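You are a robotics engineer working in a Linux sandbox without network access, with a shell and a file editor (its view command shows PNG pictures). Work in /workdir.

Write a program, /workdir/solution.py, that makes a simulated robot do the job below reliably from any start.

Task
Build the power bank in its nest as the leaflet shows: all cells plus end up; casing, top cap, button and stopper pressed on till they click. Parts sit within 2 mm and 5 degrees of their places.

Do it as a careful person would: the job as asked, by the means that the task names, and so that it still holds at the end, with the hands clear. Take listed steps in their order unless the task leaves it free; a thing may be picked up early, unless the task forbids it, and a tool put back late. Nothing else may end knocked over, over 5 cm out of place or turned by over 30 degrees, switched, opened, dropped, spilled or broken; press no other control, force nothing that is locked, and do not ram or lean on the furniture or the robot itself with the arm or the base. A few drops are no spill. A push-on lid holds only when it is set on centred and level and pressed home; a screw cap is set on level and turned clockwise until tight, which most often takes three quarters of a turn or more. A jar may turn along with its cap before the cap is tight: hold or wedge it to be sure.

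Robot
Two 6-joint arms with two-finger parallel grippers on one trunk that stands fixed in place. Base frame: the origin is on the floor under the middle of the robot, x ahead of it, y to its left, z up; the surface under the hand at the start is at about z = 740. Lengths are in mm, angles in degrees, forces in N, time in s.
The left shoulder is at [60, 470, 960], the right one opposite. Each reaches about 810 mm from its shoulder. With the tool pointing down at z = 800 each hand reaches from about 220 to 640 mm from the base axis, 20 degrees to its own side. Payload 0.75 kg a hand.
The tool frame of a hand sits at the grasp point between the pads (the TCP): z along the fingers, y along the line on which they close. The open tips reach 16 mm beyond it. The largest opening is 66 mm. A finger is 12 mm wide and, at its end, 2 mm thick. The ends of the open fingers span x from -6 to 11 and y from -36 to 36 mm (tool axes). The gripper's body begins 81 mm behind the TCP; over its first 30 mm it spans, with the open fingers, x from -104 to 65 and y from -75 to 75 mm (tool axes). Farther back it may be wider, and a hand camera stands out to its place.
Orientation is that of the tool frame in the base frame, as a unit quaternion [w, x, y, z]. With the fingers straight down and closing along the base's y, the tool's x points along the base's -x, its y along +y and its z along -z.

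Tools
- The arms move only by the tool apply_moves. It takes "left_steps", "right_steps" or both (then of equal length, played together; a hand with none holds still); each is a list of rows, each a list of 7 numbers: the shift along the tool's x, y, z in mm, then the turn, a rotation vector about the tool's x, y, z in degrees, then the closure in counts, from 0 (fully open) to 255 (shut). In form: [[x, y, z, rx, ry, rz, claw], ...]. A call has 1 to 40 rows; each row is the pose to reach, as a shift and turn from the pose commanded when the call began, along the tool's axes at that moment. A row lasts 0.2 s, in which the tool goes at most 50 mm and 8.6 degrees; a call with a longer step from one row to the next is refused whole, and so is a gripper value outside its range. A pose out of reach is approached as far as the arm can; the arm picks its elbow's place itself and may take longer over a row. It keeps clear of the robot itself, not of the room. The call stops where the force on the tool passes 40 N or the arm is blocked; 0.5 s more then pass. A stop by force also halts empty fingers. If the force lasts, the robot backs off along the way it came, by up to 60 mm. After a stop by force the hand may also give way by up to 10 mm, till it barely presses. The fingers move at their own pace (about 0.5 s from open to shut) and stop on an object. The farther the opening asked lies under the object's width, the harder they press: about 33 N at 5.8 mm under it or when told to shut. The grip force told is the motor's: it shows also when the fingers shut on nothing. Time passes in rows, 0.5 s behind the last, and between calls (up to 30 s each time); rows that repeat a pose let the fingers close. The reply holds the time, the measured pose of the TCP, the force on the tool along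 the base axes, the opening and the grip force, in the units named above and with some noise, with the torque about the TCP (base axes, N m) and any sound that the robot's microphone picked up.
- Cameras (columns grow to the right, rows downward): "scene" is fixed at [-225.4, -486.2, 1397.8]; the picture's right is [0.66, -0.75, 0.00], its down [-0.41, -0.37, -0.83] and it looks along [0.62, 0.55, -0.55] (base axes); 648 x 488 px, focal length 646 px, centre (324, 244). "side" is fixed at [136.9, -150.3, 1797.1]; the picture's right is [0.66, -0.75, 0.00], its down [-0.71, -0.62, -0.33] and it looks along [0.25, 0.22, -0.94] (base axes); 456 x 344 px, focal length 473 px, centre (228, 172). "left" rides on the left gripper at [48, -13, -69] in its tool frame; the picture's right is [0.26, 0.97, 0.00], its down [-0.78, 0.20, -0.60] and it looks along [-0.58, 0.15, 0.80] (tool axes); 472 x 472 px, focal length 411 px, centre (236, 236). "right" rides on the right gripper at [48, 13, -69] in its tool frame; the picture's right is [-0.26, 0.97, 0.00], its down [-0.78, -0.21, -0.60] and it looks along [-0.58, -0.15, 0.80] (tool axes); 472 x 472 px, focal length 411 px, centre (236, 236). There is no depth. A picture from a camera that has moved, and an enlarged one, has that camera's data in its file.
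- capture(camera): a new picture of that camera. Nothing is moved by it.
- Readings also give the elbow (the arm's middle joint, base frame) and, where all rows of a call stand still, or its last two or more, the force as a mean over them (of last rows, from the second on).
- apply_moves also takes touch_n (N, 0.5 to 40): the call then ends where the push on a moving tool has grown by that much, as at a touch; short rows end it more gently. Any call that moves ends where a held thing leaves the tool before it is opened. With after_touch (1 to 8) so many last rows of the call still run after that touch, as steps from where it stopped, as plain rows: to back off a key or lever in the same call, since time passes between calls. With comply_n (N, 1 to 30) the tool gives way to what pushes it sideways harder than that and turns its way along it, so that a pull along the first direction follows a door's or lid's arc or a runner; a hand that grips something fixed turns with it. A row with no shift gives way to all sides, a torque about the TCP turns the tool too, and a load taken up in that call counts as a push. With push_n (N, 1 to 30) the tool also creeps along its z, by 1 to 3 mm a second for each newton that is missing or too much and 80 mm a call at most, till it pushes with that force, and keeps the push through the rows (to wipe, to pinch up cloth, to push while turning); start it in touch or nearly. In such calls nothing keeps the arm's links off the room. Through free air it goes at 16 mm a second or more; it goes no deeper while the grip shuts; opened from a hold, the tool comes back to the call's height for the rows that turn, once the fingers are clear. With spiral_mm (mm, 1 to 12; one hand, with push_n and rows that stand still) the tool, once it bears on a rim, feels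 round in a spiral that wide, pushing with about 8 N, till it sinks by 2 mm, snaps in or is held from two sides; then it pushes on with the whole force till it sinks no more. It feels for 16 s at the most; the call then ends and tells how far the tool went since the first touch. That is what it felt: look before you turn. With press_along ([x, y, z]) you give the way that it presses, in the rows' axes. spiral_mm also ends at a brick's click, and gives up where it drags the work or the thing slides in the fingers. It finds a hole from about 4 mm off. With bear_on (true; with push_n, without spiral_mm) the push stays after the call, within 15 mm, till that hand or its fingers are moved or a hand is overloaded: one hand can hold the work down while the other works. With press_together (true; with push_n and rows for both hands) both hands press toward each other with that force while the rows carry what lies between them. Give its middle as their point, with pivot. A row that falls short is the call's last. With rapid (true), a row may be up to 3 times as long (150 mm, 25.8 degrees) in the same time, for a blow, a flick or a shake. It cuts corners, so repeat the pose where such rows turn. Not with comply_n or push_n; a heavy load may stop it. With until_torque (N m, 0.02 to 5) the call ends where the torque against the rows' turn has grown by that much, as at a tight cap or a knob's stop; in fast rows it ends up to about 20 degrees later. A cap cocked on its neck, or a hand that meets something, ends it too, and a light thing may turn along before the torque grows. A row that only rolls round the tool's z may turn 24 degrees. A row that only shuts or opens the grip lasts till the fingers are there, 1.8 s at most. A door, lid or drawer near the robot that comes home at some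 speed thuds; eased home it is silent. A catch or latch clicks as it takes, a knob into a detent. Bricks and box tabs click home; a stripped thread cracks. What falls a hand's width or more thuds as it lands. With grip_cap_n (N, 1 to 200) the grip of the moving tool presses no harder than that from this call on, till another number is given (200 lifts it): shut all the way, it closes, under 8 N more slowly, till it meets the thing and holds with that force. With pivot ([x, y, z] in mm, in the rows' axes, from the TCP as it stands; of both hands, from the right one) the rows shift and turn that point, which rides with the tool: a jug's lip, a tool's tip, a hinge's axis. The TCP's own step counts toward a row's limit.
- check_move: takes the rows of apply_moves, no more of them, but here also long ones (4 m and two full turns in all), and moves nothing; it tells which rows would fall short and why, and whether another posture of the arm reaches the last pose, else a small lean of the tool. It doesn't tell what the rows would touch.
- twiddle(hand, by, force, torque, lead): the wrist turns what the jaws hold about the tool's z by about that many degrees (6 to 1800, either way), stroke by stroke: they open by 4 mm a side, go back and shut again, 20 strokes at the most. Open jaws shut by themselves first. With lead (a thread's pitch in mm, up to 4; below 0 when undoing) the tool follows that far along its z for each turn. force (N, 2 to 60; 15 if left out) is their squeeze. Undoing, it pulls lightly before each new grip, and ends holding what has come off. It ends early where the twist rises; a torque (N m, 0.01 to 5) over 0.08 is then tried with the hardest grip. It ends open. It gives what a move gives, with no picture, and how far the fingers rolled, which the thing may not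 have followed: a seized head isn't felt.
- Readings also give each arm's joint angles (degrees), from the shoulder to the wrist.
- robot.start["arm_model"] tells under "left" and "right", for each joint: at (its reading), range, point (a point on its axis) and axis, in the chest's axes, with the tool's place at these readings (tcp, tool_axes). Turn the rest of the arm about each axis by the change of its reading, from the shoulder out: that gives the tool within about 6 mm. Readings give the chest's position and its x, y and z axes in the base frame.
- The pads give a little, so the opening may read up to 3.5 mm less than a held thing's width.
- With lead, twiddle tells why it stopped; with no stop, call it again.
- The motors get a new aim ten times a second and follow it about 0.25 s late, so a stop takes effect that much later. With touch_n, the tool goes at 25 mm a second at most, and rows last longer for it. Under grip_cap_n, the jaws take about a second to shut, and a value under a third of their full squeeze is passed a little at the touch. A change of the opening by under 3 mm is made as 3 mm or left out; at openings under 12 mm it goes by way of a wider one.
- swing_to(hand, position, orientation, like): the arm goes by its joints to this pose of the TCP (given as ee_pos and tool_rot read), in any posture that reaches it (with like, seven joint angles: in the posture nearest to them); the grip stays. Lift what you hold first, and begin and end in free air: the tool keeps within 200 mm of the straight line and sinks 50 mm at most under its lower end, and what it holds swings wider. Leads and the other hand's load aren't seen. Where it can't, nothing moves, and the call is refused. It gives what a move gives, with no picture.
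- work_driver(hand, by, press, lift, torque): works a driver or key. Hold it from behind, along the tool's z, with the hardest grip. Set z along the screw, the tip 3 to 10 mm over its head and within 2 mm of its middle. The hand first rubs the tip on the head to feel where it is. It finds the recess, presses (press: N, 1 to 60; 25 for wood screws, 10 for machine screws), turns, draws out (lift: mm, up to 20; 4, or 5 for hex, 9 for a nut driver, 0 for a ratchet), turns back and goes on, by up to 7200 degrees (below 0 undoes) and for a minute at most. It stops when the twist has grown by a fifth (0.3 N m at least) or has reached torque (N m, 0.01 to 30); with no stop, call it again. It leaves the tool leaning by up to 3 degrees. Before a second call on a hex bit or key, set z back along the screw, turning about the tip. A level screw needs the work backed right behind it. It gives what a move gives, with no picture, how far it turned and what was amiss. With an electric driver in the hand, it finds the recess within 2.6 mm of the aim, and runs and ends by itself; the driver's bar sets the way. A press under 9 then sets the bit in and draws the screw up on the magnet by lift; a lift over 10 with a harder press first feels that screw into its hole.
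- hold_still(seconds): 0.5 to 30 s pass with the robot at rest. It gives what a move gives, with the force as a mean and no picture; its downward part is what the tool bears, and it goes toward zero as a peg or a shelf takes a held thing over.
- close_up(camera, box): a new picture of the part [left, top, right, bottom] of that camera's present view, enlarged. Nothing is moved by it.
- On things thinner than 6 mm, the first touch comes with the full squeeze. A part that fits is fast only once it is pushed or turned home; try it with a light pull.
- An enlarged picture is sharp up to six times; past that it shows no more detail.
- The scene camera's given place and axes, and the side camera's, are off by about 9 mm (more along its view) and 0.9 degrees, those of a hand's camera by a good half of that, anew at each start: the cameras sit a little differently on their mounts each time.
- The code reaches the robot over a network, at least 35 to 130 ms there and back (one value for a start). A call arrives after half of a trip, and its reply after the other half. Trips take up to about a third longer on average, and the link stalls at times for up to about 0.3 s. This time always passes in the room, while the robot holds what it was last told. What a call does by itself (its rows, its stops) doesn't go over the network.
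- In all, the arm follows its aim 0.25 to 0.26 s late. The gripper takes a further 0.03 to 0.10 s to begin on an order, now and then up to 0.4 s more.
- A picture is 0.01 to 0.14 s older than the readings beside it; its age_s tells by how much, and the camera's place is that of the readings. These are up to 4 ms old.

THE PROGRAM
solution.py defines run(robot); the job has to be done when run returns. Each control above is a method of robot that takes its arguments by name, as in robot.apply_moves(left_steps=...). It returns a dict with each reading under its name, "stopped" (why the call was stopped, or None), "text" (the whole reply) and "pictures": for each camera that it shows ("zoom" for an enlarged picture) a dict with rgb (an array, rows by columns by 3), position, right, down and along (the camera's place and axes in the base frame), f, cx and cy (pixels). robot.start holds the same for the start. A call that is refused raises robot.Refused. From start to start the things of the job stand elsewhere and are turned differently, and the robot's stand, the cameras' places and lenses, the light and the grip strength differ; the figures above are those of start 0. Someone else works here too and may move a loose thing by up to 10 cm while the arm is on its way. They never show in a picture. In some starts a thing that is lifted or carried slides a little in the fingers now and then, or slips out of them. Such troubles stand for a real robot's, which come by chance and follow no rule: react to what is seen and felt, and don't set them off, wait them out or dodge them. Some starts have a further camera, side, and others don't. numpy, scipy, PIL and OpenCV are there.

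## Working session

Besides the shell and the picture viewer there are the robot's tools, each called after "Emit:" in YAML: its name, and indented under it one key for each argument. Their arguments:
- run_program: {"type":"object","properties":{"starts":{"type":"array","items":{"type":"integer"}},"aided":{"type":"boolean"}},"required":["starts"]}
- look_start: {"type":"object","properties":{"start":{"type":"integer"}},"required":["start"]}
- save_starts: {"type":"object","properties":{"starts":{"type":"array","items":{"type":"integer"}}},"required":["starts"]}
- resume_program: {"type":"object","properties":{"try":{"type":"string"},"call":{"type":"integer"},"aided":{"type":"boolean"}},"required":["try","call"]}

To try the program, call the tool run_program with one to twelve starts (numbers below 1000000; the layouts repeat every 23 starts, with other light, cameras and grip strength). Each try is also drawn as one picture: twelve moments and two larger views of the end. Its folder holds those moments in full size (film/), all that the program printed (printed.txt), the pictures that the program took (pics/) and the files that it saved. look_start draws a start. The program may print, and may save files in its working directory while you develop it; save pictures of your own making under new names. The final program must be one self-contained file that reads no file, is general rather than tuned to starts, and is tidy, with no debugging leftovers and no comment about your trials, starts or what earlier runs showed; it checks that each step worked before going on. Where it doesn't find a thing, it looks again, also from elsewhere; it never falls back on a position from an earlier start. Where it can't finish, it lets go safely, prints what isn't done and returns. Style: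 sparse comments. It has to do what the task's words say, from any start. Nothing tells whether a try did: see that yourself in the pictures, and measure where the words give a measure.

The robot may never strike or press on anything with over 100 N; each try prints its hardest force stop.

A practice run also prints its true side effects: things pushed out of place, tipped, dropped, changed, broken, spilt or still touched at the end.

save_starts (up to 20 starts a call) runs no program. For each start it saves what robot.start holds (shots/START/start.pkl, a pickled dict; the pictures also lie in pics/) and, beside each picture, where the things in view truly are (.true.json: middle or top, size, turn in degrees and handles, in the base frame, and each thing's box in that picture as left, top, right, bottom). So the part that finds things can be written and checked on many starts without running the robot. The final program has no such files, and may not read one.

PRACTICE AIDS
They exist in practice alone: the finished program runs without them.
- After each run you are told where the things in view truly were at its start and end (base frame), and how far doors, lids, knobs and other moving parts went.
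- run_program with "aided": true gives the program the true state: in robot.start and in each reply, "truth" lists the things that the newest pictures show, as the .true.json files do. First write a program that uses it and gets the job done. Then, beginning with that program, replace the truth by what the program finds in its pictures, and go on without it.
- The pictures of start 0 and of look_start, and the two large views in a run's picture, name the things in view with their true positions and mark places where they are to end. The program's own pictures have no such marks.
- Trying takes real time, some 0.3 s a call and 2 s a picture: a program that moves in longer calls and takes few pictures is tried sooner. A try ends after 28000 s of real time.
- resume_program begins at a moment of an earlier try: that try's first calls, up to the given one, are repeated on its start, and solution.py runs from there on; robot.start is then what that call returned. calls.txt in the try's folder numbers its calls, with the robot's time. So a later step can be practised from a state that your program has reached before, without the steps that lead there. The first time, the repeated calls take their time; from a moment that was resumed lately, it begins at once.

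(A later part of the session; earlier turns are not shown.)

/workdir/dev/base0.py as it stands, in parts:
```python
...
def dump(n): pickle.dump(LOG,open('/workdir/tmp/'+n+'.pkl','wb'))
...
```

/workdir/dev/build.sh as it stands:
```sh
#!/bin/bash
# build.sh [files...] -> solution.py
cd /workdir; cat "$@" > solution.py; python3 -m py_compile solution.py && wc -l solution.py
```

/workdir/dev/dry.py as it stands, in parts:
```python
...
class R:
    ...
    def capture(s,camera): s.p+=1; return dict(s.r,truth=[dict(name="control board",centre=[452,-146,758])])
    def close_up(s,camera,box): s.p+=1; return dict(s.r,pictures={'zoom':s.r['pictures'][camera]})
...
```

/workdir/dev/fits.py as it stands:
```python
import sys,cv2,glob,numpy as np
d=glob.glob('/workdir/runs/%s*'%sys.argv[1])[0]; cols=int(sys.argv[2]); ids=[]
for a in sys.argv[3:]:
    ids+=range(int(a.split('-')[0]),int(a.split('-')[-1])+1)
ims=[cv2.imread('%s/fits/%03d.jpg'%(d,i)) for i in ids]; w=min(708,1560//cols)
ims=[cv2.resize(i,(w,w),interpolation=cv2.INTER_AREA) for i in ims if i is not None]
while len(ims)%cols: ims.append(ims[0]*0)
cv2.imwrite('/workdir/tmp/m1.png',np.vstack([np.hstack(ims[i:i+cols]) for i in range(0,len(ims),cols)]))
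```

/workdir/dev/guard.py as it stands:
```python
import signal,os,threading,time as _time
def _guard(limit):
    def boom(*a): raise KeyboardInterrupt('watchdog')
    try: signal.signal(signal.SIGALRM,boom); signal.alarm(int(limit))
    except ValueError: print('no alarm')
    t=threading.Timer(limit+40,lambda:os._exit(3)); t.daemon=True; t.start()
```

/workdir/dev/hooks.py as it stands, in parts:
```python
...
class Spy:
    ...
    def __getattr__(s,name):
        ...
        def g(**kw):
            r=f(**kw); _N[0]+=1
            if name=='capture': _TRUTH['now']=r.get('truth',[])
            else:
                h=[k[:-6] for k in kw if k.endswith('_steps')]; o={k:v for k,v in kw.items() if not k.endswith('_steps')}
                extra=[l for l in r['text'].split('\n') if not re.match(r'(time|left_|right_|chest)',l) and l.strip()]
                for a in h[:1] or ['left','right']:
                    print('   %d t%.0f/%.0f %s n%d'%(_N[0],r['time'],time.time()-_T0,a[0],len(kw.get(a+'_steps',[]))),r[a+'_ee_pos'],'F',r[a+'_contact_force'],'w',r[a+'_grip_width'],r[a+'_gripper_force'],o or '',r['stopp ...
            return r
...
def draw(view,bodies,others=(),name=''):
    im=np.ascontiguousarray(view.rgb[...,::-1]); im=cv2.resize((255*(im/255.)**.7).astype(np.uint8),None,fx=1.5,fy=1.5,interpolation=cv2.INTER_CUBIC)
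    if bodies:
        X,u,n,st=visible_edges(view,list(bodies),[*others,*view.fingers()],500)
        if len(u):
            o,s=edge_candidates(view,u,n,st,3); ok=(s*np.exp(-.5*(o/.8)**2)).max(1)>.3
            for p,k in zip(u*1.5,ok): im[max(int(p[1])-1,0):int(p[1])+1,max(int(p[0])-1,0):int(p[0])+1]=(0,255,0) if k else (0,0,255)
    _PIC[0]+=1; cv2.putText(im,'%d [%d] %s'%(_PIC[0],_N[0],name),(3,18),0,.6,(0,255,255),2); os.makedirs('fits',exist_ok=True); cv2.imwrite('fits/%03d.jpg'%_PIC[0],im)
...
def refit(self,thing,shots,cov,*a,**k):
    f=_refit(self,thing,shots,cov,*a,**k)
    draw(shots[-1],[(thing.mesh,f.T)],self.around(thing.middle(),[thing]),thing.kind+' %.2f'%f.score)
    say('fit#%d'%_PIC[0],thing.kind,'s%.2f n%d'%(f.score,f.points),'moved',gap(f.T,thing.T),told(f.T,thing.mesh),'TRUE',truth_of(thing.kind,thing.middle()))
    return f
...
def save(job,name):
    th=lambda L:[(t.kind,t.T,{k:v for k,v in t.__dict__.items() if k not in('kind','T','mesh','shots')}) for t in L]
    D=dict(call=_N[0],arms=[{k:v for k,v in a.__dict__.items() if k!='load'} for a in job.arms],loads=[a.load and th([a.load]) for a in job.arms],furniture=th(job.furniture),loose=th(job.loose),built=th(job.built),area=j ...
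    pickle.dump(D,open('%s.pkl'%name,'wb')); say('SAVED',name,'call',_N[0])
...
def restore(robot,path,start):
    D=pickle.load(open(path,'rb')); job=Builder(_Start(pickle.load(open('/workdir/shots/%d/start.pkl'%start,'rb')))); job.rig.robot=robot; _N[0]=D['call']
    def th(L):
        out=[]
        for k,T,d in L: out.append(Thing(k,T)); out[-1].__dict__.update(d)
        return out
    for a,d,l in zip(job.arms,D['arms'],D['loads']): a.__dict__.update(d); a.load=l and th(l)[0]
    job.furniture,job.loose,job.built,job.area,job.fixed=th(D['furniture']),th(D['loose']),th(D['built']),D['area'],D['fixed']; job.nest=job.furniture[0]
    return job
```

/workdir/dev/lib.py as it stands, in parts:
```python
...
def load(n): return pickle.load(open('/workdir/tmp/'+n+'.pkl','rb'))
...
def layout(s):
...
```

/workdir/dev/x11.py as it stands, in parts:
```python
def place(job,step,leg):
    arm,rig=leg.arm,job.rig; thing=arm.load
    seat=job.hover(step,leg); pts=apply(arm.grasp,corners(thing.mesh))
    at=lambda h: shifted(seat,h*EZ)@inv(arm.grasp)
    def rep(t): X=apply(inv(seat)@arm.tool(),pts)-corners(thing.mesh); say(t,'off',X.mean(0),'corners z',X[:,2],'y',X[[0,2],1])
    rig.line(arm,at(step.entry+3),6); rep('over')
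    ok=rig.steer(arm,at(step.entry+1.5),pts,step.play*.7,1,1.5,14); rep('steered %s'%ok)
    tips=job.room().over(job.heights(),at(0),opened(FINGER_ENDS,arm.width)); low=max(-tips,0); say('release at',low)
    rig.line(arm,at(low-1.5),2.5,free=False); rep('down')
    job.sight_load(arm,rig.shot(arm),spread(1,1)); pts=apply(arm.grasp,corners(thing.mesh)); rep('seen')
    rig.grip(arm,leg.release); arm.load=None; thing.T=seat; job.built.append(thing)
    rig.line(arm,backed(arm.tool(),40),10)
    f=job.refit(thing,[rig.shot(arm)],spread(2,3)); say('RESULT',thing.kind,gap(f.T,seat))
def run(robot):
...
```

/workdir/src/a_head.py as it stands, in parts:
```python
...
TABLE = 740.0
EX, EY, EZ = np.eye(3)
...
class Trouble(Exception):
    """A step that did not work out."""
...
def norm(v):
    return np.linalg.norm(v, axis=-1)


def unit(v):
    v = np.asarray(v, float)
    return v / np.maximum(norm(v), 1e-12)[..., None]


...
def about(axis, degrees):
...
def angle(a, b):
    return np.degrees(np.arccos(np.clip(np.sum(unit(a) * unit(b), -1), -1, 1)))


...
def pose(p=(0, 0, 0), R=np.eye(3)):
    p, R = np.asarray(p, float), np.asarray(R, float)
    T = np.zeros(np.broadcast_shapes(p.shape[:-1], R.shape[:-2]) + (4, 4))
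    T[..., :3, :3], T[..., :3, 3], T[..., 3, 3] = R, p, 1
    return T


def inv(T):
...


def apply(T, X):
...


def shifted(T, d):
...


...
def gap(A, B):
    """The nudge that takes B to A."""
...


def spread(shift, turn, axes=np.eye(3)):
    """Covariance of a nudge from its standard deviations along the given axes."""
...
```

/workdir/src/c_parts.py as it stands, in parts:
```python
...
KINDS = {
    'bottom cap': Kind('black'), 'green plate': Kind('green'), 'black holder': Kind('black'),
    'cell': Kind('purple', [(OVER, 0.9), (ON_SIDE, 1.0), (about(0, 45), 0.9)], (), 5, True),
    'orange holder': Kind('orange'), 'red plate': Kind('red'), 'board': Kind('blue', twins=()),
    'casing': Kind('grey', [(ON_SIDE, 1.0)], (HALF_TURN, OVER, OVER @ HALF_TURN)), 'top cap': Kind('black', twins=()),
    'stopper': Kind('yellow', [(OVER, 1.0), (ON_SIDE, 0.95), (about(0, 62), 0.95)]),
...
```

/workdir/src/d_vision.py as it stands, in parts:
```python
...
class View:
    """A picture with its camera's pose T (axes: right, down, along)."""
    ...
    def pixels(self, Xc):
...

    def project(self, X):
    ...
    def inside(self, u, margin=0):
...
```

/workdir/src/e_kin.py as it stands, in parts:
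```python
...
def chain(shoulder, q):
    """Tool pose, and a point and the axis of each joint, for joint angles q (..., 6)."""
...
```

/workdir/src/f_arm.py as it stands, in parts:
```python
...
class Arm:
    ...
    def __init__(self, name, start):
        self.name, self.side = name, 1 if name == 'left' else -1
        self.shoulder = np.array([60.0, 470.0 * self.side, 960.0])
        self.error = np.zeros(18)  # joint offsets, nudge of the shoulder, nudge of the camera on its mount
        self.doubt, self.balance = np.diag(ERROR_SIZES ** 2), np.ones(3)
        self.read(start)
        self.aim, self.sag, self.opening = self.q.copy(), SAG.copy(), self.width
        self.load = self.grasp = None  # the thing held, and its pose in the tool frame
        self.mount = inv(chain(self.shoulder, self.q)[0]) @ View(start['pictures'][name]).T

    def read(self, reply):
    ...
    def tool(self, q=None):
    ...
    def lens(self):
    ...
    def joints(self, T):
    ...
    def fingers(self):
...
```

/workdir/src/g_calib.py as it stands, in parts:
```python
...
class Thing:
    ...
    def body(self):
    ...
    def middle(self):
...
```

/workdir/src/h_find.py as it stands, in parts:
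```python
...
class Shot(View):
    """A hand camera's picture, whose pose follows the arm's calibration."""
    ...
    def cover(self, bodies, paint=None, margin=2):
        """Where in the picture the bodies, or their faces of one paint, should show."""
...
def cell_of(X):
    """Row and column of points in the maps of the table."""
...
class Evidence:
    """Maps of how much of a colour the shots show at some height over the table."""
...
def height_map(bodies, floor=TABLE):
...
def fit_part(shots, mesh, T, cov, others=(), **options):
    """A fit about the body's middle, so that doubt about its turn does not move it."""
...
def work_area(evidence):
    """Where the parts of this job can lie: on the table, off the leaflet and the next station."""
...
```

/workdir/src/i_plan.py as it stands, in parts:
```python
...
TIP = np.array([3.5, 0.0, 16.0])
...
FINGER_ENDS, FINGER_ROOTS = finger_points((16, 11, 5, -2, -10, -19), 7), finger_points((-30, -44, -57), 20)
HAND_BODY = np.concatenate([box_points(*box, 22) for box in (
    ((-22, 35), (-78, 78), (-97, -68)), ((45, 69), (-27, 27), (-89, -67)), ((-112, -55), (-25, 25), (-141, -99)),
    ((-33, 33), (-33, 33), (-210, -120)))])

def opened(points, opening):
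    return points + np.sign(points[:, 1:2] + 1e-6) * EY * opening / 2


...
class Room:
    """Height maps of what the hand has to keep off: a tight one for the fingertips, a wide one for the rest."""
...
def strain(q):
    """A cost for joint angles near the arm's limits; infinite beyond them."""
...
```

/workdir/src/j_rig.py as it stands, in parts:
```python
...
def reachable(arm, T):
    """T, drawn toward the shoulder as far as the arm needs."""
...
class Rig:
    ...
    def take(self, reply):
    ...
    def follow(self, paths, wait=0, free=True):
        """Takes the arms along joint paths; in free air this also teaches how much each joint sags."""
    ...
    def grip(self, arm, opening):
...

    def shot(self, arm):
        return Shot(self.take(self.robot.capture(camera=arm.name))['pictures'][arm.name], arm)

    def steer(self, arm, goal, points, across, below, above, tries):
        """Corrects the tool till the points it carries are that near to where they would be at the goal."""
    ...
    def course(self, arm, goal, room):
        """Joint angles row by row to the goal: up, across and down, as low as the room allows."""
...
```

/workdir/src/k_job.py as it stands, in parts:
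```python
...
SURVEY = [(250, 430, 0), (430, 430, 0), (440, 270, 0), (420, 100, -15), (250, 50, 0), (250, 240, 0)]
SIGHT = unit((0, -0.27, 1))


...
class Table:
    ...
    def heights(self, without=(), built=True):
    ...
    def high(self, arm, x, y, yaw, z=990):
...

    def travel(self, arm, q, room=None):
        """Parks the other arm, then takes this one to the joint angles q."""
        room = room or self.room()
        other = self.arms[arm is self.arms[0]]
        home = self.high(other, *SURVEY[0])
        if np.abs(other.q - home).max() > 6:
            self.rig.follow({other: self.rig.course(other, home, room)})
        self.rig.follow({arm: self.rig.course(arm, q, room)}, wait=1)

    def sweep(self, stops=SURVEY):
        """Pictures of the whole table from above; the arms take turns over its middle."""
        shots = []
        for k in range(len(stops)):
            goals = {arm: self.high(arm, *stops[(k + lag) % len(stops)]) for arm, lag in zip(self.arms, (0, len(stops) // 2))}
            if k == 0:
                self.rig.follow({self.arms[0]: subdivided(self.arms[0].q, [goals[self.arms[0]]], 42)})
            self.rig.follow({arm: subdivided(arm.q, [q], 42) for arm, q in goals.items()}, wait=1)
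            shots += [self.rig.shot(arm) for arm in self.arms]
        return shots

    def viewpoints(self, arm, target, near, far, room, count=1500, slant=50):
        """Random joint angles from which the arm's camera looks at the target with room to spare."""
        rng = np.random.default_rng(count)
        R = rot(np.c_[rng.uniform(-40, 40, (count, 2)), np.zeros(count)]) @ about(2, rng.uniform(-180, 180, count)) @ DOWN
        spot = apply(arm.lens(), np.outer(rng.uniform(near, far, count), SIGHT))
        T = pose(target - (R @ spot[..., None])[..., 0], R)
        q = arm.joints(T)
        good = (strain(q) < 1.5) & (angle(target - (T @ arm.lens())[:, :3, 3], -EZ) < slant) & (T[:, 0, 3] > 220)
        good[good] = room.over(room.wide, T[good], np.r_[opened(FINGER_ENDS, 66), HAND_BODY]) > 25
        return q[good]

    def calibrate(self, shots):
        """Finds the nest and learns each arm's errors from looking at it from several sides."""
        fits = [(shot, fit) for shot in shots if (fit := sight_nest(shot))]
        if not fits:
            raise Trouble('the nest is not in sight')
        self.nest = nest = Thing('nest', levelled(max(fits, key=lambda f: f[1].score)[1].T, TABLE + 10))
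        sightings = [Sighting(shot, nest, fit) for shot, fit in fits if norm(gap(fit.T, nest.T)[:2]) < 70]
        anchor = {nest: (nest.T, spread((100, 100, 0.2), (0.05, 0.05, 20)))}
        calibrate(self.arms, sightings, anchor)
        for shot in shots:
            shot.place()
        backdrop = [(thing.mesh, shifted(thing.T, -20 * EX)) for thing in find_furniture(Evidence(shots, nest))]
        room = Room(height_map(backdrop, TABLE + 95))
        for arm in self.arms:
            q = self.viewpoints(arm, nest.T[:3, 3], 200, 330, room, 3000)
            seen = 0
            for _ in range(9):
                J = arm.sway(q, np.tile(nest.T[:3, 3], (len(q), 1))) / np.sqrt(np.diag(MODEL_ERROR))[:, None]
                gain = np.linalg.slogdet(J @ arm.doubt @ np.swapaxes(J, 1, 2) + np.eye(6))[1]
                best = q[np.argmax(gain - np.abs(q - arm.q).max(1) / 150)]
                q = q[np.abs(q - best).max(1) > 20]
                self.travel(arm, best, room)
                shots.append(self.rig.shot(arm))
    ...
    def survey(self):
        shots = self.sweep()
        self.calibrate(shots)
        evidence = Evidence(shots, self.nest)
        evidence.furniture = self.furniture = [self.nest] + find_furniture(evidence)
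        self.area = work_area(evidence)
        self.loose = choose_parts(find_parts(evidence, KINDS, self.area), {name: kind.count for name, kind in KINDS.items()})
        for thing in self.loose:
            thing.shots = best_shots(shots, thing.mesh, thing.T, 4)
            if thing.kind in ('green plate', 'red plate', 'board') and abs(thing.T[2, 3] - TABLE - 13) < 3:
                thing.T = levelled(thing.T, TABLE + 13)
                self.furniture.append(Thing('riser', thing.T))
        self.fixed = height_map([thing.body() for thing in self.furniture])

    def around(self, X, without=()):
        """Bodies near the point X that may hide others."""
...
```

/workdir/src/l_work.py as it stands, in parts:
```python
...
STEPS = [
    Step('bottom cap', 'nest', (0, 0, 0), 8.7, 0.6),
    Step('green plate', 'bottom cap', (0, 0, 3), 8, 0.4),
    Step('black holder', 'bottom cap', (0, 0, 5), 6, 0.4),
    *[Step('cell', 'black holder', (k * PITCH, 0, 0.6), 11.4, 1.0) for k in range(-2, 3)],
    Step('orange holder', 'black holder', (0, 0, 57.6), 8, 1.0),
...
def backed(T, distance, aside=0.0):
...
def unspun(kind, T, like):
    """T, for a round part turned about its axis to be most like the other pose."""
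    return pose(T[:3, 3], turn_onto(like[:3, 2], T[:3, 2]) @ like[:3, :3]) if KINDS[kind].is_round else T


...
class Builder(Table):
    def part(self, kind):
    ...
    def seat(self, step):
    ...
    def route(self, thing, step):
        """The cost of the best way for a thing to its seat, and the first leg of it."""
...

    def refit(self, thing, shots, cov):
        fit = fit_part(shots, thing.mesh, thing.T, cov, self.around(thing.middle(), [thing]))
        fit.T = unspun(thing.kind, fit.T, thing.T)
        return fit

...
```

View /workdir/tmp/m1.png

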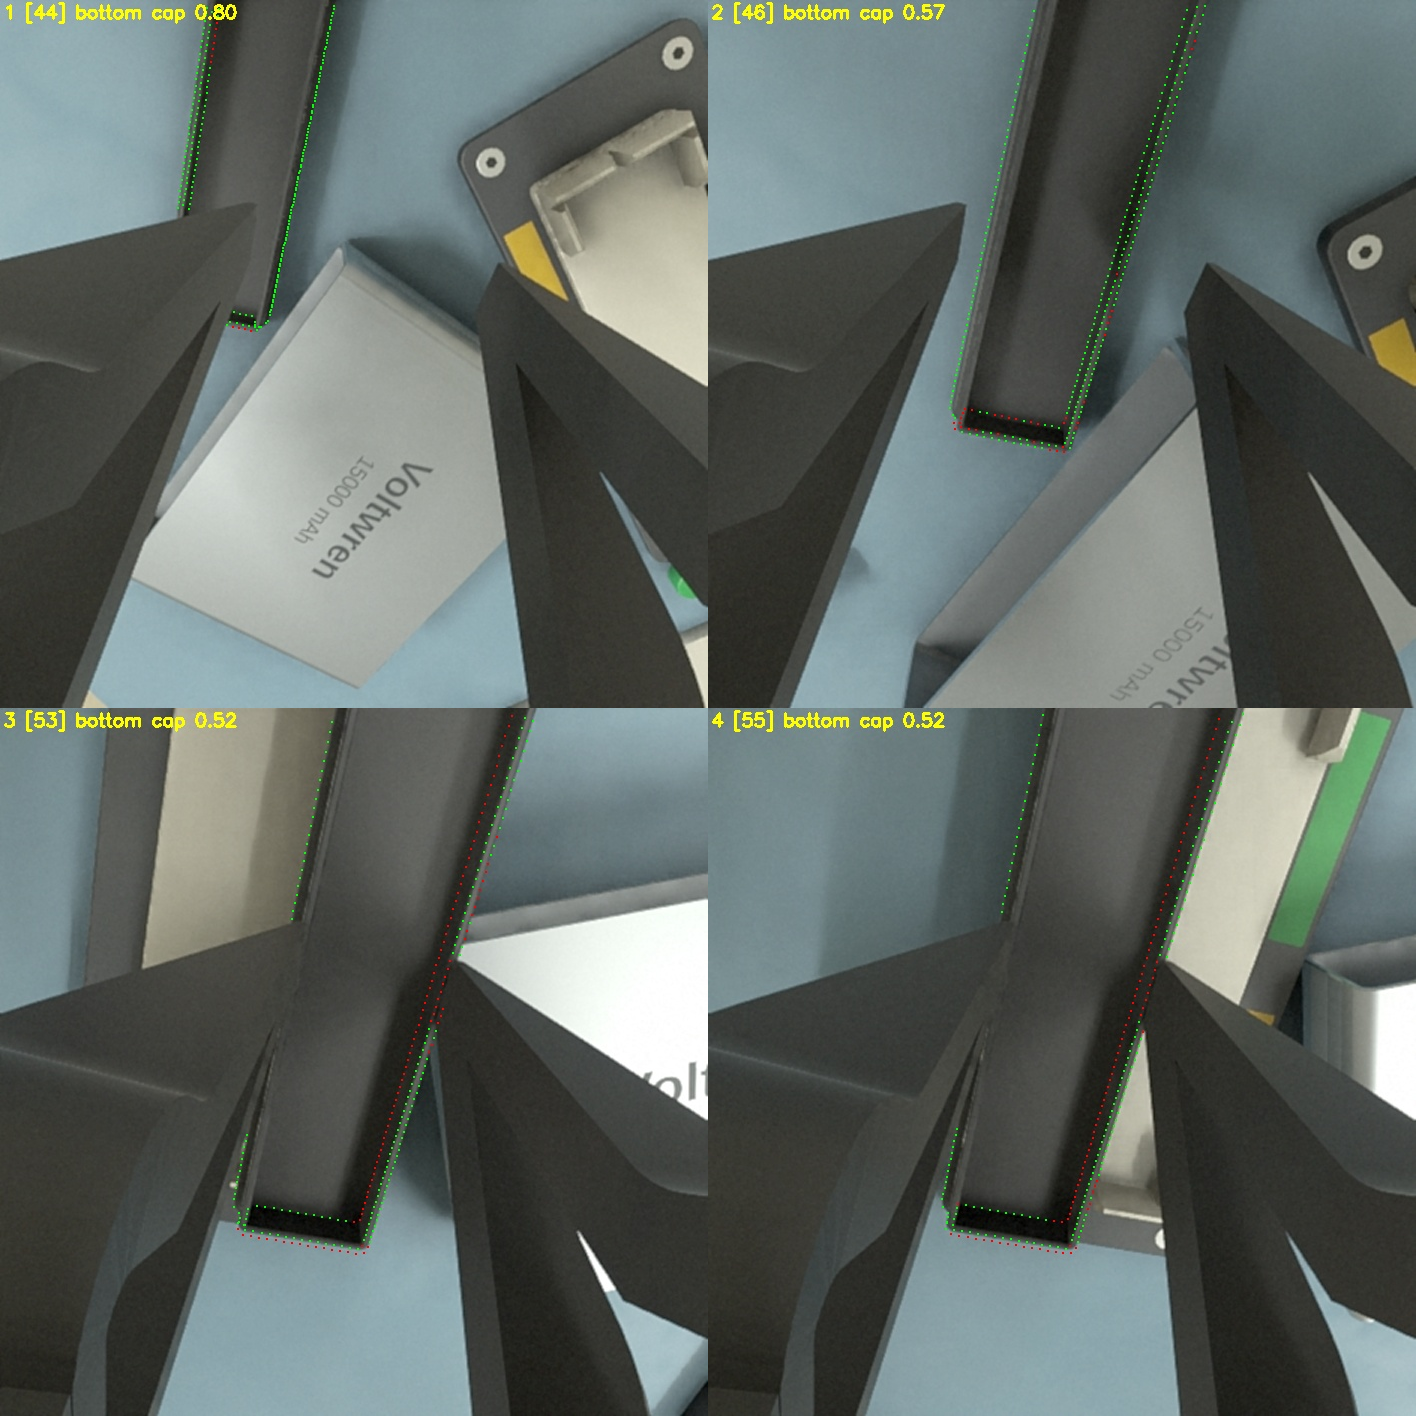

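```bash
cd /workdir; sed -i "s/extra=\[l for l in r\['text'\].split('\\\\n') if not re.match(r'(time|left_|right_|chest)',l)/extra=[l for l in r['text'].split('\\\\n') if not re.match(r'(time|left_|right_|chest|(left|right) joints allow)',l)/" dev/hooks.py; grep -n "extra=" dev/hooks.py
cat > dev/x12.py <<'E'
def run(robot):
    _guard(200)
    st=pickle.load(open('/workdir/shots/22/start.pkl','rb')); out={}
    for cam in st['pictures']:
        if cam in('left','right'): continue
        v=View(st['pictures'][cam]); u=v.project(np.array([[490,78,790.]]))[0]; h=100*v.f/norm(v.T[:3,3]-(490,78,790))
        r=robot.close_up(camera=cam,box=[int(u[0]-h),int(u[1]-h*.75),int(u[0]+h),int(u[1]+h*.75)]); p=r['pictures']['zoom']; out[cam]=p
        print(cam,p['rgb'].shape,{k:v for k,v in p.items() if k!='rgb'},r['text'][:200])
    robot.capture(camera='scene')
    pickle.dump(out,open('z.pkl','wb'))
E
dev/build.sh src/*.py dev/guard.py dev/hooks.py dev/x12.py
```

```text
18:                extra=[l for l in r['text'].split('\n') if not re.match(r'(time|left_|right_|chest|(left|right) joints allow)',l) and l.strip()]
1701 solution.py
```

Emit:
resume_program:
  try: "019_start22"
  call: 55
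  aided: true

```text
start 22: the program ran to its end; ended at 108 s after 3 calls; force stops 0; side effects: pb foot is still touched; picture: runs/020_start22/film.png
truly, at the start (base frame, mm): bottom cap middle [419.0, 186.0, 745.0], turned 46.0 degrees; green contact plate middle [387.0, 331.0, 754.0], turned -94.0 degrees; black cell holder middle [312.0, 185.0, 746.0], turned 84.0 degrees; round cell middle [504.0, 2.0, 778.0], turned -27.0 degrees; round cell middle [345.0, -52.0, 778.0], turned -70.0 degrees; round cell middle [572.0, -145.0, 778.0], turned -90.0 degrees; round cell middle [685.0, -176.0, 772.0], turned -38.0 degrees; round cell middle [364.0, -237.0, 778.0], turned 158.0 degrees; orange cell holder middle [567.0, 195.0, 751.0], turned 73.0 degrees; red contact plate middle [508.0, -145.0, 754.0], turned -90.0 degrees; control board middle [452.0, -145.0, 758.0], turned -90.0 degrees; outer casing middle [389.0, 87.0, 754.0], turned 24.0 degrees; top cap middle [398.0, -328.0, 745.0], turned -5.0 degrees; power button middle [466.0, -10.0, 746.0], turned -51.0 degrees; dust stopper middle [280.0, -85.0, 746.0], turned -45.0 degrees; cell mat middle [450.0, -145.0, 750.0], turned -90.0 degrees
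truly, at the end (base frame, mm): bottom cap middle [510.0, 76.0, 772.0], turned -90.0 degrees; green contact plate middle [387.0, 331.0, 754.0], turned -94.0 degrees; black cell holder middle [312.0, 185.0, 746.0], turned 84.0 degrees; round cell middle [504.0, 2.0, 778.0], turned -27.0 degrees; round cell middle [345.0, -52.0, 778.0], turned -70.0 degrees; round cell middle [572.0, -145.0, 778.0], turned -90.0 degrees; round cell middle [685.0, -176.0, 772.0], turned -38.0 degrees; round cell middle [364.0, -237.0, 778.0], turned 158.0 degrees; orange cell holder middle [567.0, 195.0, 751.0], turned 73.0 degrees; red contact plate middle [508.0, -145.0, 754.0], turned -90.0 degrees; control board middle [452.0, -145.0, 758.0], turned -90.0 degrees; outer casing middle [390.0, 85.0, 754.0], turned 24.0 degrees; top cap middle [398.0, -328.0, 745.0], turned -5.0 degrees; power button middle [466.0, -10.0, 746.0], turned -51.0 degrees; dust stopper middle [280.0, -85.0, 746.0], turned -45.0 degrees; leaflet middle [718.0, 122.0, 873.0], turned -89.0 degrees
scene (488, 648, 3) {'position': array([ 143.1,  537. , 1520.2]), 'right': array([-0.81, -0.59,  0.  ]), 'down': array([-0.44,  0.61, -0.65]), 'along': array([ 0.38, -0.53, -0.76]), 'f': 3017.5, 'cx': 364.1, 'cy': 117.5, 'age_s': 0.045} 6.17 times; it has an f, cx and cy of its own
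side (344, 456, 3) {'position': array([ 704.4,  144.5, 1710.7]), 'right': array([-0.51,  0.86,  0.  ]), 'down': array([ 0.81,  0.48, -0.32]), 'along': array([-0.28, -0.16, -0.95]), 'f': 2173.6, 'cx': 110.2, 'cy': -28.4, 'age_s': 0.057} 5.01 times; it has an f, cx and cy of its own
```

```bash
cd /workdir; ls runs/020_start22/pics | head; python3 - <<'E'
import pickle,cv2,numpy as np,glob
z=pickle.load(open('runs/020_start22/z.pkl','rb'))
a=z['scene']['rgb'][...,::-1]; b=z['side']['rgb'][...,::-1]
cv2.imwrite('tmp/m1.png',np.hstack([a,np.pad(b,((0,488-344),(0,0),(0,0)))]))
for s in range(23):
    st=pickle.load(open('shots/%d/start.pkl'%s,'rb')); print(s,[(k,np.round(p['position']).astype(int).tolist(),int(p['f']),p['rgb'].shape[1]) for k,p in st['pictures'].items() if k in('scene','side')], st['pictures']['left']['rgb'].shape[0],int(st['pictures']['left']['f']))
E
```

```text
069_left.json
069_left.png
070_zoom.json
070_zoom.png
071_zoom.json
071_zoom.png
072_scene.json
072_scene.png
0 [('scene', [-225, -486, 1398], 646, 648), ('side', [137, -150, 1797], 472, 456)] 472 410
1 [('scene', [436, -392, 1646], 616, 648), ('side', [69, -71, 2108], 472, 456)] 472 410
2 [('scene', [408, 633, 1531], 494, 648), ('side', [174, -119, 1739], 370, 456)] 472 410
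3 [('scene', [183, 718, 1382], 531, 648), ('side', [629, -82, 1708], 347, 456)] 472 410
4 [('scene', [-4, -435, 1576], 657, 648), ('side', [511, 161, 1822], 295, 456)] 472 410
5 [('scene', [386, -430, 1565], 564, 648), ('side', [216, 119, 1724], 377, 456)] 472 410
6 [('scene', [563, -471, 1579], 522, 648), ('side', [135, 151, 2100], 472, 456)] 472 410
7 [('scene', [274, 772, 1465], 641, 648), ('side', [112, 5, 1799], 457, 456)] 472 410
8 [('scene', [-127, -8, 1486], 275, 648), ('side', [416, 50, 1759], 340, 456)] 472 410
9 [('scene', [655, -616, 1558], 474, 648), ('side', [191, -299, 1773], 351, 456)] 472 410
10 [('scene', [232, 836, 1408], 495, 648), ('side', [632, -32, 1715], 311, 456)] 472 410
11 [('scene', [29, 680, 1328], 546, 648), ('side', [398, 43, 1752], 455, 456)] 472 410
12 [('scene', [262, -634, 1410], 608, 648), ('side', [676, 316, 1741], 295, 456)] 472 410
13 [('scene', [384, 602, 1549], 540, 648), ('side', [43, 98, 2146], 472, 456)] 472 410
14 [('scene', [704, 455, 1610], 488, 648), ('side', [193, -118, 1801], 361, 456)] 472 410
15 [('scene', [217, 834, 1467], 595, 648), ('side', [580, 179, 1781], 379, 456)] 472 410
16 [('scene', [82, 705, 1352], 647, 648), ('side', [-11, -260, 2107], 472, 456)] 472 410
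17 [('scene', [36, -686, 1804], 670, 648), ('side', [449, 242, 1792], 344, 456)] 472 410
18 [('scene', [599, 447, 1652], 447, 648), ('side', [-75, -147, 2091], 472, 456)] 472 410
19 [('scene', [176, 740, 1516], 522, 648), ('side', [210, 195, 1778], 390, 456)] 472 410
20 [('scene', [750, -777, 1904], 597, 648), ('side', [253, -285, 1792], 403, 456)] 472 410
21 [('scene', [151, 870, 1352], 549, 648), ('side', [642, 112, 1759], 468, 456)] 472 410
22 [('scene', [143, 537, 1520], 488, 648), ('side', [704, 144, 1711], 433, 456)] 472 410
```

View /workdir/tmp/m1.png

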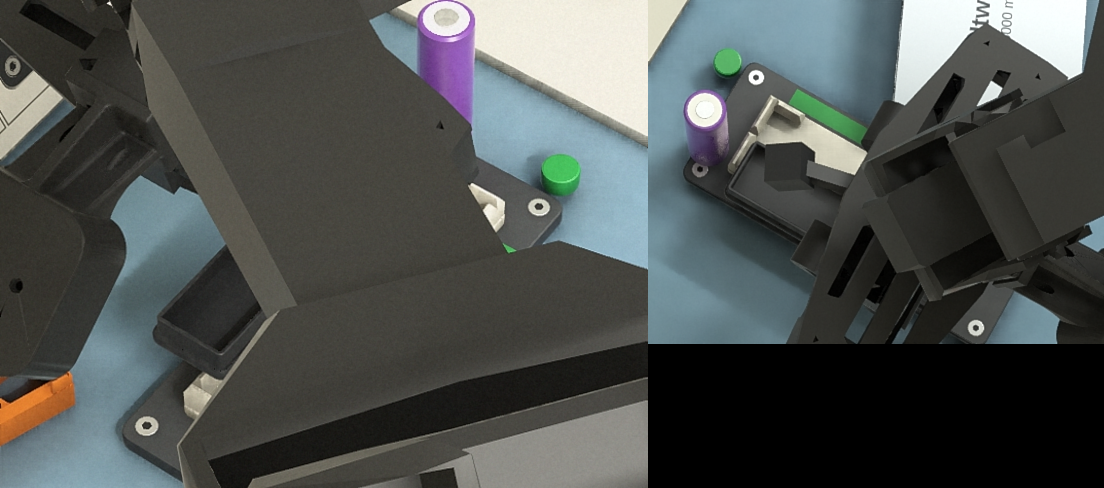

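```bash
cd /workdir
python3 - <<'E'
def sub(f,a,b,n=1):
    s=open(f).read(); assert a in s,(f,a); open(f,'w').write(s.replace(a,b,n))
sub('src/i_plan.py','''def opened(points, opening):''','''# Balls (centre and radius, in the tool frame) that hold the hand; the forearm's are added between elbow and wrist.
HAND_BALLS = np.array([(3, -30, 0, 22), (3, 30, 0, 22), (3, -38, -38, 32), (3, 38, -38, 32), (6, -55, -83, 38), (6, 55, -83, 38),
                       (6, 0, -90, 42), (57, 0, -78, 30), (-83, 0, -120, 44), (0, 0, -150, 50)], float)
BALL_RADII = np.r_[HAND_BALLS[:, 3], np.full(6, 58.0)]


def balls(arm, q):
    T, points, _ = chain(arm.shoulder, q)
    share = np.linspace(0, 1, 6)[:, None]
    return np.concatenate([apply(T, HAND_BALLS[:, :3]), points[..., 2:3, :] * share + points[..., 3:4, :] * (1 - share)], -2)


def between_arms(arm, q, other):
    """The room left between an arm at joint angles q and the other arm as it stands."""
    distance = norm(balls(arm, q)[..., None, :] - balls(other, other.q))
    return (distance - BALL_RADII - BALL_RADII[:, None]).min((-1, -2))


def opened(points, opening):''')
sub('src/j_rig.py','''    def shot(self, arm):
        return Shot(self.take(self.robot.capture(camera=arm.name))['pictures'][arm.name], arm)
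''','''    def shot(self, arm, X=None):
        """A picture by the arm's camera, enlarged to show the points X if they are given."""
        if X is None:
            return Shot(self.take(self.robot.capture(camera=arm.name))['pictures'][arm.name], arm)
        u = arm.camera.pixels(apply(inv(arm.tool() @ arm.lens()), X))
        side = int(np.clip(np.ptp(u, axis=0).max() + 20, 90, arm.camera.size.min()))
        corner = np.clip((u.min(0) + u.max(0) - side) / 2, 0, arm.camera.size - side).astype(int)
        reply = self.take(self.robot.close_up(camera=arm.name, box=[*corner.tolist(), *(corner + side).tolist()]))
        return Shot(reply['pictures']['zoom'], arm)
''')
sub('src/f_arm.py',"""        self.mount = inv(chain(self.shoulder, self.q)[0]) @ View(start['pictures'][name]).T
""","""        self.camera = View(start['pictures'][name])
        self.mount = inv(chain(self.shoulder, self.q)[0]) @ self.camera.T
""")
s=open('src/k_job.py').read()
a=s.index("    def travel("); b=s.index("    def sweep(")
s=s[:a]+'''    def other(self, arm):
        return self.arms[arm is self.arms[0]]

    def travel(self, arm, q, room=None, margin=90):
        """Takes the arm to the joint angles q, and first parks the other if that is in the way."""
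        room, other = room or self.room(), self.other(arm)
        path, home = self.rig.course(arm, q, room), self.high(other, *SURVEY[0])
        if between_arms(arm, path, other).min() < margin and np.abs(other.q - home).max() > 6:
            other.opening = other.opening if other.load else 66
            self.rig.follow({other: self.rig.course(other, home, room)})
        self.rig.follow({arm: path}, wait=1)

'''+s[b:]
a=s.index("    def viewpoints("); b=s.index("    def calibrate(")
s=s[:a]+'''    def viewpoints(self, arm, T, X, room, share=0.99):
        """Joint angles for those tool poses T that leave the hand room and give its camera a free view of the points X."""
        q = arm.joints(T)
        good = (strain(q) < 2) & (T[:, 0, 3] > 200) & (T[:, 2, 2] < -0.4)
        T, q = T[good], q[good]
        camera = T @ arm.lens()
        u = arm.camera.pixels(apply(inv(camera), X))
        at = np.clip(u.astype(int), 0, arm.camera.size - 1)
        shown = arm.camera.inside(u, 12) & (self.windows[arm][at[..., 1], at[..., 0]] > 0)
        line = X + np.linspace(0.12, 1, 16)[:, None, None, None] * (camera[:, None, :3, 3] - X)
        shown &= np.all(line[..., 2] > room.tight[cell_of(line)], 0)
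        good = shown.mean(1) >= share
        if good.any():
            good[good] = room.over(room.wide, T[good], np.r_[opened(np.r_[FINGER_ENDS, FINGER_ROOTS], 66), HAND_BODY]) > 20
        return q[good]

'''+s[b:]
s=s.replace("SIGHT = unit((0, -0.27, 1))\n",'''

def orbit(arm, target, distances, slants, headings=(-180, 180), count=4000):
    """Random tool poses in which the camera looks at the target, from within those ranges."""
    rng = np.random.default_rng(count)
    distance, slant, heading, roll, u, v = (rng.uniform(*span, count) for span in (
        distances, slants, headings, (-180, 180), (-8, 8), (-20, 3)))
    R = about(2, heading) @ about(1, 180 - slant)
    return pose(target - distance[:, None] * R[..., 2], R @ about(2, roll) @ about(0, v) @ about(1, u)) @ inv(arm.lens())


def box_of(mesh, T):
    return apply(T, list(itertools.product(*zip(mesh.lo, mesh.hi))))
''')
s=s.replace("""        room = Room(height_map(backdrop, TABLE + 95))
""","""        room = Room(height_map(backdrop, TABLE + 95), height_map(backdrop))
""")
s=s.replace("q = self.viewpoints(arm, nest.T[:3, 3], 200, 330, room, 3000)","q = self.viewpoints(arm, orbit(arm, nest.T[:3, 3], (200, 330), (0, 50), count=9000), box_of(*nest.body()), room, 0.7)")
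s=s.replace("""        shots = self.sweep()
        self.calibrate(shots)
""","""        shots = self.sweep()
        self.windows = {shot.arm: 1 - shot.cover(shot.fingers(), margin=4) for shot in shots[:2]}
        self.calibrate(shots)
""")
open('src/k_job.py','w').write(s)

s=open('src/l_work.py').read()
s=s.replace("if KINDS[kind].is_round else T","if kind in KINDS and KINDS[kind].is_round else T")
a=s.index("    def refit(")
s=s[:a]+'''    def refit(self, thing, shots, cov, T=None):
        T = thing.T if T is None else T
        hands = [body for arm in self.arms if any(shot.arm is not arm for shot in shots) for body in arm.fingers()]
        fit = fit_part(shots, thing.mesh, T, cov, self.around(thing.middle(), [thing]) + hands)
        fit.T = unspun(thing.kind, fit.T, T)
        return fit

    def look_over(self, arm, thing, hold):
        """Takes the arm to where it sees the whole thing, near to where it will grip it."""
        room, X = self.room(), box_of(*thing.body())
        is_long = thing.mesh.hi[0] > 45
        shifts = itertools.product((45, 60, 30) if is_long else (0, 20, -15), (0, 20, -20) if is_long else (40, -40, 25, -25), (-55, -80))
        T = reachable(arm, shifted(thing.T @ hold @ pose(list(shifts)), 15 * EZ))
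        for share in (0.85, 0.45):
            q = self.viewpoints(arm, T, X, room, share)
            if not len(q):
                q = self.viewpoints(arm, orbit(arm, thing.middle(), (140, 240), (0, 45)), X, room, share)
                q = q[np.argsort(np.abs(q - arm.joints(thing.T @ hold)).max(1))]
            if len(q):
                arm.opening = 66
                return self.travel(arm, q[0], room)
        raise Trouble('the %s cannot be looked at' % thing.kind)

    def pick(self, thing, leg):
        arm, rig = leg.arm, self.rig
        self.look_over(arm, thing, leg.hold)
        shots = [rig.shot(arm)]
        thing.T = self.refit(thing, shots, spread((3, 3, 1.5), 3)).T
        self.travel(arm, arm.joints(reachable(arm, backed(thing.T @ leg.hold, 24))), self.room([thing]))
        shots.append(rig.shot(arm))
        thing.T = self.refit(thing, shots, spread(1, 1.5)).T
        goal = thing.T @ leg.hold
        rig.grip(arm, leg.opening)
        rig.line(arm, backed(goal, 1), 6)
        rig.steer(arm, goal, TIP[None], 1.2, 0.7, 0.7, 6)
        taken = inv(arm.tool()) @ thing.T
        rig.grip(arm, 0)
        arm.load, arm.grasp = thing, taken
        self.loose.remove(thing)
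        rig.line(arm, shifted(arm.tool(), 30 * EZ), 10)

    def sight_load(self, arm, shots, cov):
        thing = arm.load
        thing.T = arm.tool() @ arm.grasp
        fit = self.refit(thing, shots, cov)
        thing.T, arm.grasp = fit.T, inv(arm.tool()) @ fit.T
        return fit

    def watch(self, worker, X):
        """Brings the other arm to where it sees the points X from the front."""
        arm, room = self.other(worker), self.room()
        low = Room(self.heights(), np.minimum(self.heights(), X[:, 2].min() - 1))
        front = np.degrees(np.arctan2(self.nest.T[1, 1], self.nest.T[0, 1]))
        q = self.viewpoints(arm, orbit(arm, X.mean(0), (210, 380), (42, 64), (front - 60, front + 60), 12000), X, low, 0.85)
        q = np.r_[q, self.viewpoints(arm, arm.tool()[None], X, low, 0.85)]
        q = q[between_arms(arm, q, worker) > 55]
        sight = X.mean(0) - (arm.tool(q) @ arm.lens())[:, :3, 3]
        cost = (norm(sight) / 150 + (np.degrees(np.arcsin(unit(sight * (1, 1, 0)) @ self.nest.T[:3, 0])) / 35) ** 2
                + ((angle(sight, -EZ) - 54) / 14) ** 2 + np.minimum(np.abs(q - arm.q).max(1), 40) / 60 + strain(q) / 3)
        for best in q[np.argsort(cost)[:12]]:
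            if np.abs(best - arm.q).max() < 0.01:
                return arm
            path = self.rig.course(arm, best, room)
            if between_arms(arm, path, worker).min() > 30:
                arm.opening = 66
                self.rig.follow({arm: path}, wait=1)
                return arm
        raise Trouble('the nest cannot be watched')

    def side_shot(self, arm, X, base):
        """The watching arm's picture of the points X, placed by how it shows the base."""
        shot = self.rig.shot(arm, X)
        fit = self.refit(base, [shot], spread(1.2, 0.3))
        shot.T = base.T @ inv(fit.T) @ shot.T
        return shot

    def hover(self, step, leg):
        """Brings the load over its seat, and sees from above and from the front how the two lie."""
        arm, rig, base = leg.arm, self.rig, self.part(step.base)
        relative = inv(base.T) @ leg.end
        over = shifted(base.T @ relative, (step.entry + 7) * EZ) @ inv(arm.grasp)
        self.travel(arm, arm.joints(reachable(arm, shifted(over, 14 * EZ + 34 * self.nest.T[:3, 1]))))
        shot = rig.shot(arm)
        self.sight_load(arm, [shot], spread(1, (1, 1, 2)))
        base.T = self.refit(base, [shot], spread((1.5, 1.0, 0.4), (0.3, 0.3, 1.0))).T
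        over = shifted(base.T @ relative, (step.entry + 7) * EZ)
        rig.line(arm, shifted(over, 10 * EZ) @ inv(arm.grasp), 12)
        rig.line(arm, over @ inv(arm.grasp), 5)
        self.X = X = np.r_[box_of(*base.body()), box_of(arm.load.mesh, over)]
        watcher = self.watch(arm, X)
        own = rig.shot(arm)
        self.sight_load(arm, [own, self.side_shot(watcher, X, base)], spread(1, 1))
        return base.T @ relative
'''
open('src/l_work.py','w').write(s)
sub('dev/hooks.py',"""    draw(shots[-1],[(thing.mesh,f.T)],self.around(thing.middle(),[thing]),thing.kind+' %.2f'%f.score)""",
"""    draw(shots[-1],[(thing.mesh,f.T)],self.around(thing.middle(),[thing])+self.other(shots[-1].arm).fingers(),thing.kind+' %.2f'%f.score)""")
sub('dev/hooks.py',"if name=='capture':","if name in('capture','close_up'):")
sub('dev/hooks.py',"if k!='load'}","if k not in('load','camera')}")
sub('dev/hooks.py',"area=job.area,fixed=job.fixed)","area=job.area,fixed=job.fixed,windows=[job.windows[a] for a in job.arms])")
sub('dev/hooks.py',"job.nest=job.furniture[0]","job.nest=job.furniture[0]; job.windows=dict(zip(job.arms,D['windows']))")
sub('dev/x11.py',"""job.sight_load(arm,rig.shot(arm),spread(1,1))""","""W=job.other(arm); base=job.part(step.base); job.sight_load(arm,[rig.shot(arm),job.side_shot(W,job.X,base)],spread(1,1))""")
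sub('dev/x11.py',"f=job.refit(thing,[rig.shot(arm)],spread(2,3))","f=job.refit(thing,[rig.shot(arm),job.side_shot(W,job.X,base)],spread(2,3)); thing.T=f.T")
E
cat > dev/t32.py <<'E'
exec(open('/workdir/dev/lib.py').read())
# offline check of look_over / watch with a kinematic rig
class K(Rig):
    def __init__(s,A): s.arms=A
    def send(s,aims,**o):
        for a,r in aims.items(): a.q=r[-1]-a.sag; a.aim=r[-1]; s.rows=getattr(s,'rows',0)+len(r)
        return True
for s in map(int,sys.argv[1:]):
    A,S,T,nest,F,L=layout(s); job=Builder.__new__(Builder); job.rig=K(A); job.arms=A; job.nest=nest; job.furniture=F; job.loose=L; job.built=[]
    job.fixed=height_map([f.body() for f in F]); E=Evidence(S,nest,F); job.area=work_area(E); job.windows={x.arm:1-x.cover(x.fingers(),margin=4) for x in S[:2]}
    for a in A: a.q=a.aim=job.high(a,*SURVEY[0])
    t0=time.time(); print(s,[len(job.viewpoints(a,orbit(a,nest.T[:3,3],(200,330),(0,50),count=9000),box_of(*nest.body()),Room(np.maximum(job.fixed,835),job.fixed),0.7)) for a in A],time.time()-t0)
    for step in STEPS:
        t0=time.time(); (c,leg),thing=min(((job.route(t,step),t) for t in job.loose if t.kind==step.kind),key=lambda x:x[0][0]); t1=time.time(); msg=''
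        try:
            if leg and leg.last:
                a=leg.arm; job.look_over(a,thing,leg.hold); d=gap(a.tool(),thing.T@leg.hold); job.loose.remove(thing)
                over=shifted(leg.end,(step.entry+7)*EZ); job.travel(a,a.joints(reachable(a,over@leg.hold)))
                X=np.r_[box_of(*job.part(step.base).body()),box_of(thing.mesh,over)]; w=job.watch(a,X); v=X.mean(0)-(w.tool()@w.lens())[:3,3]
                msg='%s look %d/%d watch d%d slant %d head %d'%(a.name,norm(d[:3]),norm(d[3:]),norm(v),angle(v,-EZ),np.degrees(np.arctan2(v[1],v[0])))
        except Trouble as e: msg='TROUBLE '+str(e)
        print('  ',step.kind,'%.1f'%c,msg,'cpu %.1f %.1f'%(t1-t0,time.time()-t1))
        if thing in job.loose: job.loose.remove(thing)
        thing.T=job.seat(step); job.built.append(thing)
E
OMP_NUM_THREADS=1 timeout 300 python3 dev/t32.py 22 3
```

```text
22 [1979, 807] 0.1316661834716797
   bottom cap 2.6 left look 77/0 watch d281 slant 55 head 0 cpu 0.3 0.2
   green plate 2.6 left look 90/1 watch d281 slant 55 head 0 cpu 0.1 0.2
   black holder 2.6 left look 77/1 watch d267 slant 55 head 3 cpu 0.1 0.2
   cell 2.5 left look 36/24 watch d330 slant 56 head 9 cpu 0.4 0.2
   cell 2.8 left look 90/11 watch d212 slant 56 head 5 cpu 0.2 0.2
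   cell 3.3 right look 134/15 watch d303 slant 56 head 7 cpu 0.2 0.3
   cell 3.2 right look 86/0 watch d298 slant 54 head -1 cpu 0.1 0.2
   cell 3.3 right look 87/1 watch d284 slant 53 head -4 cpu 0.0 0.2
   orange holder 3.7 left look 74/1 watch d285 slant 57 head -2 cpu 0.1 0.2
   red plate 4.6 right look 95/1 watch d241 slant 55 head -6 cpu 0.1 0.2
   board 4.9 right look 94/1 watch d218 slant 56 head -14 cpu 0.1 0.2
   casing 7.5  cpu 1.8 0.0
   top cap 4.4 right look 93/0 watch d249 slant 56 head -4 cpu 0.0 0.2
   button 2.9 right look 67/1 watch d296 slant 57 head -11 cpu 0.0 0.2
   stopper 2.6 left look 72/1 watch d243 slant 60 head 8 cpu 0.0 0.2
3 [1972, 753] 0.08155703544616699
   bottom cap 2.6 left look 78/1 watch d279 slant 52 head 0 cpu 0.1 0.2
   green plate 2.7 left look 75/1 watch d267 slant 60 head -3 cpu 0.1 0.2
   black holder 2.6 left look 93/0 watch d279 slant 52 head 0 cpu 0.1 0.2
   cell 2.5 left look 96/1 watch d281 slant 53 head 8 cpu 0.4 0.2
   cell 3.6 right look 93/0 watch d301 slant 57 head -6 cpu 0.2 0.3
   cell 3.4 right look 86/0 watch d301 slant 57 head -6 cpu 0.1 0.2
   cell 3.1 right look 107/0 watch d264 slant 59 head -16 cpu 0.1 0.2
   cell 2.8 right look 99/17 watch d303 slant 56 head 6 cpu 0.0 0.2
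   orange holder 3.5 left look 74/1 watch d267 slant 60 head -3 cpu 0.1 0.2
   red plate 4.3 right look 95/1 watch d245 slant 56 head -7 cpu 0.1 0.2
   board 4.4 right look 94/1 watch d245 slant 56 head -7 cpu 0.1 0.2
   casing 5.9  cpu 1.8 0.0
   top cap 4.2 right look 73/1 watch d236 slant 57 head -15 cpu 0.0 0.2
   button 2.8 right look 86/0 watch d315 slant 55 head -18 cpu 0.1 0.2
   stopper 7.0  cpu 1.4 0.0
```

```bash
cd /workdir; dev/build.sh src/*.py dev/guard.py dev/hooks.py dev/x11.py
```

```text
1807 solution.py
```

Emit:
run_program:
  starts: [22]
  aided: true

```text
start 22: the program crashed; ended at 164 s after 87 calls; force stops 0; side effects: none; picture: runs/021_start22/film.png
truly, at the start (base frame, mm): bottom cap middle [419.0, 186.0, 745.0], turned 46.0 degrees; green contact plate middle [387.0, 331.0, 754.0], turned -94.0 degrees; black cell holder middle [312.0, 185.0, 746.0], turned 84.0 degrees; round cell middle [504.0, 2.0, 778.0], turned -27.0 degrees; round cell middle [345.0, -52.0, 778.0], turned -70.0 degrees; round cell middle [572.0, -145.0, 778.0], turned -90.0 degrees; round cell middle [685.0, -176.0, 772.0], turned -38.0 degrees; round cell middle [364.0, -237.0, 778.0], turned 158.0 degrees; orange cell holder middle [567.0, 195.0, 751.0], turned 73.0 degrees; red contact plate middle [508.0, -145.0, 754.0], turned -90.0 degrees; control board middle [452.0, -145.0, 758.0], turned -90.0 degrees; outer casing middle [389.0, 87.0, 754.0], turned 24.0 degrees; top cap middle [398.0, -328.0, 745.0], turned -5.0 degrees; power button middle [466.0, -10.0, 746.0], turned -51.0 degrees; dust stopper middle [280.0, -85.0, 746.0], turned -45.0 degrees; cell mat middle [450.0, -145.0, 750.0], turned -90.0 degrees
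truly, at the end (base frame, mm): bottom cap middle [490.0, 75.0, 756.0], turned -90.0 degrees; green contact plate middle [531.0, 75.0, 745.0], turned 90.0 degrees; black cell holder middle [312.0, 185.0, 746.0], turned 84.0 degrees; round cell middle [504.0, 2.0, 778.0], turned -27.0 degrees; round cell middle [345.0, -52.0, 778.0], turned -70.0 degrees; round cell middle [572.0, -145.0, 778.0], turned -90.0 degrees; round cell middle [685.0, -176.0, 772.0], turned -38.0 degrees; round cell middle [364.0, -237.0, 778.0], turned 158.0 degrees; orange cell holder middle [567.0, 195.0, 751.0], turned 73.0 degrees; red contact plate middle [508.0, -145.0, 754.0], turned -90.0 degrees; control board middle [452.0, -145.0, 758.0], turned -90.0 degrees; outer casing middle [394.0, 29.0, 754.0], turned -16.0 degrees; top cap middle [398.0, -328.0, 745.0], turned -5.0 degrees; power button middle [466.0, -10.0, 746.0], turned -51.0 degrees; dust stopper middle [280.0, -85.0, 746.0], turned -45.0 degrees; leaflet middle [718.0, 122.0, 873.0], turned -89.0 degrees
Traceback (most recent call last):
  File "solution.py", line 1807, in run
    job.pick(thing,leg); save(job,'h%d'%k); place(job,step,leg); save(job,'s%d'%(k+1))
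                                            ~~~~~^^^^^^^^^^^^^^
  File "solution.py", line 1789, in place
    seat=job.hover(step,leg); pts=apply(arm.grasp,corners(thing.mesh))
  File "solution.py", line 1716, in hover
    rig.line(arm, shifted(over, 10 * EZ) @ inv(arm.grasp), 12)
    ~~~~~~~~^^^^^^^^^^^^^^^^^^^^^^^^^^^^^^^^^^^^^^^^^^^^^^^^^^
  File "solution.py", line 1349, in line
    self.follow({arm: arm.joints(reachable(arm, between(arm.tool(), T, pace)))}, wait, free)
    ~~~~~~~~~~~^^^^^^^^^^^^^^^^^^^^^^^^^^^^^^^^^^^^^^^^^^^^^^^^^^^^^^^^^^^^^^^^^^^^^^^^^^^^^
  File "solution.py", line 1342, in follow
    raise Trouble('the arm was stopped: %s' % self.reply['stopped'])
<run_path>.Trouble: the arm was stopped: stopped in row 3 (left hand): the held thing left the tool; the commanded pose is now the measured one
```

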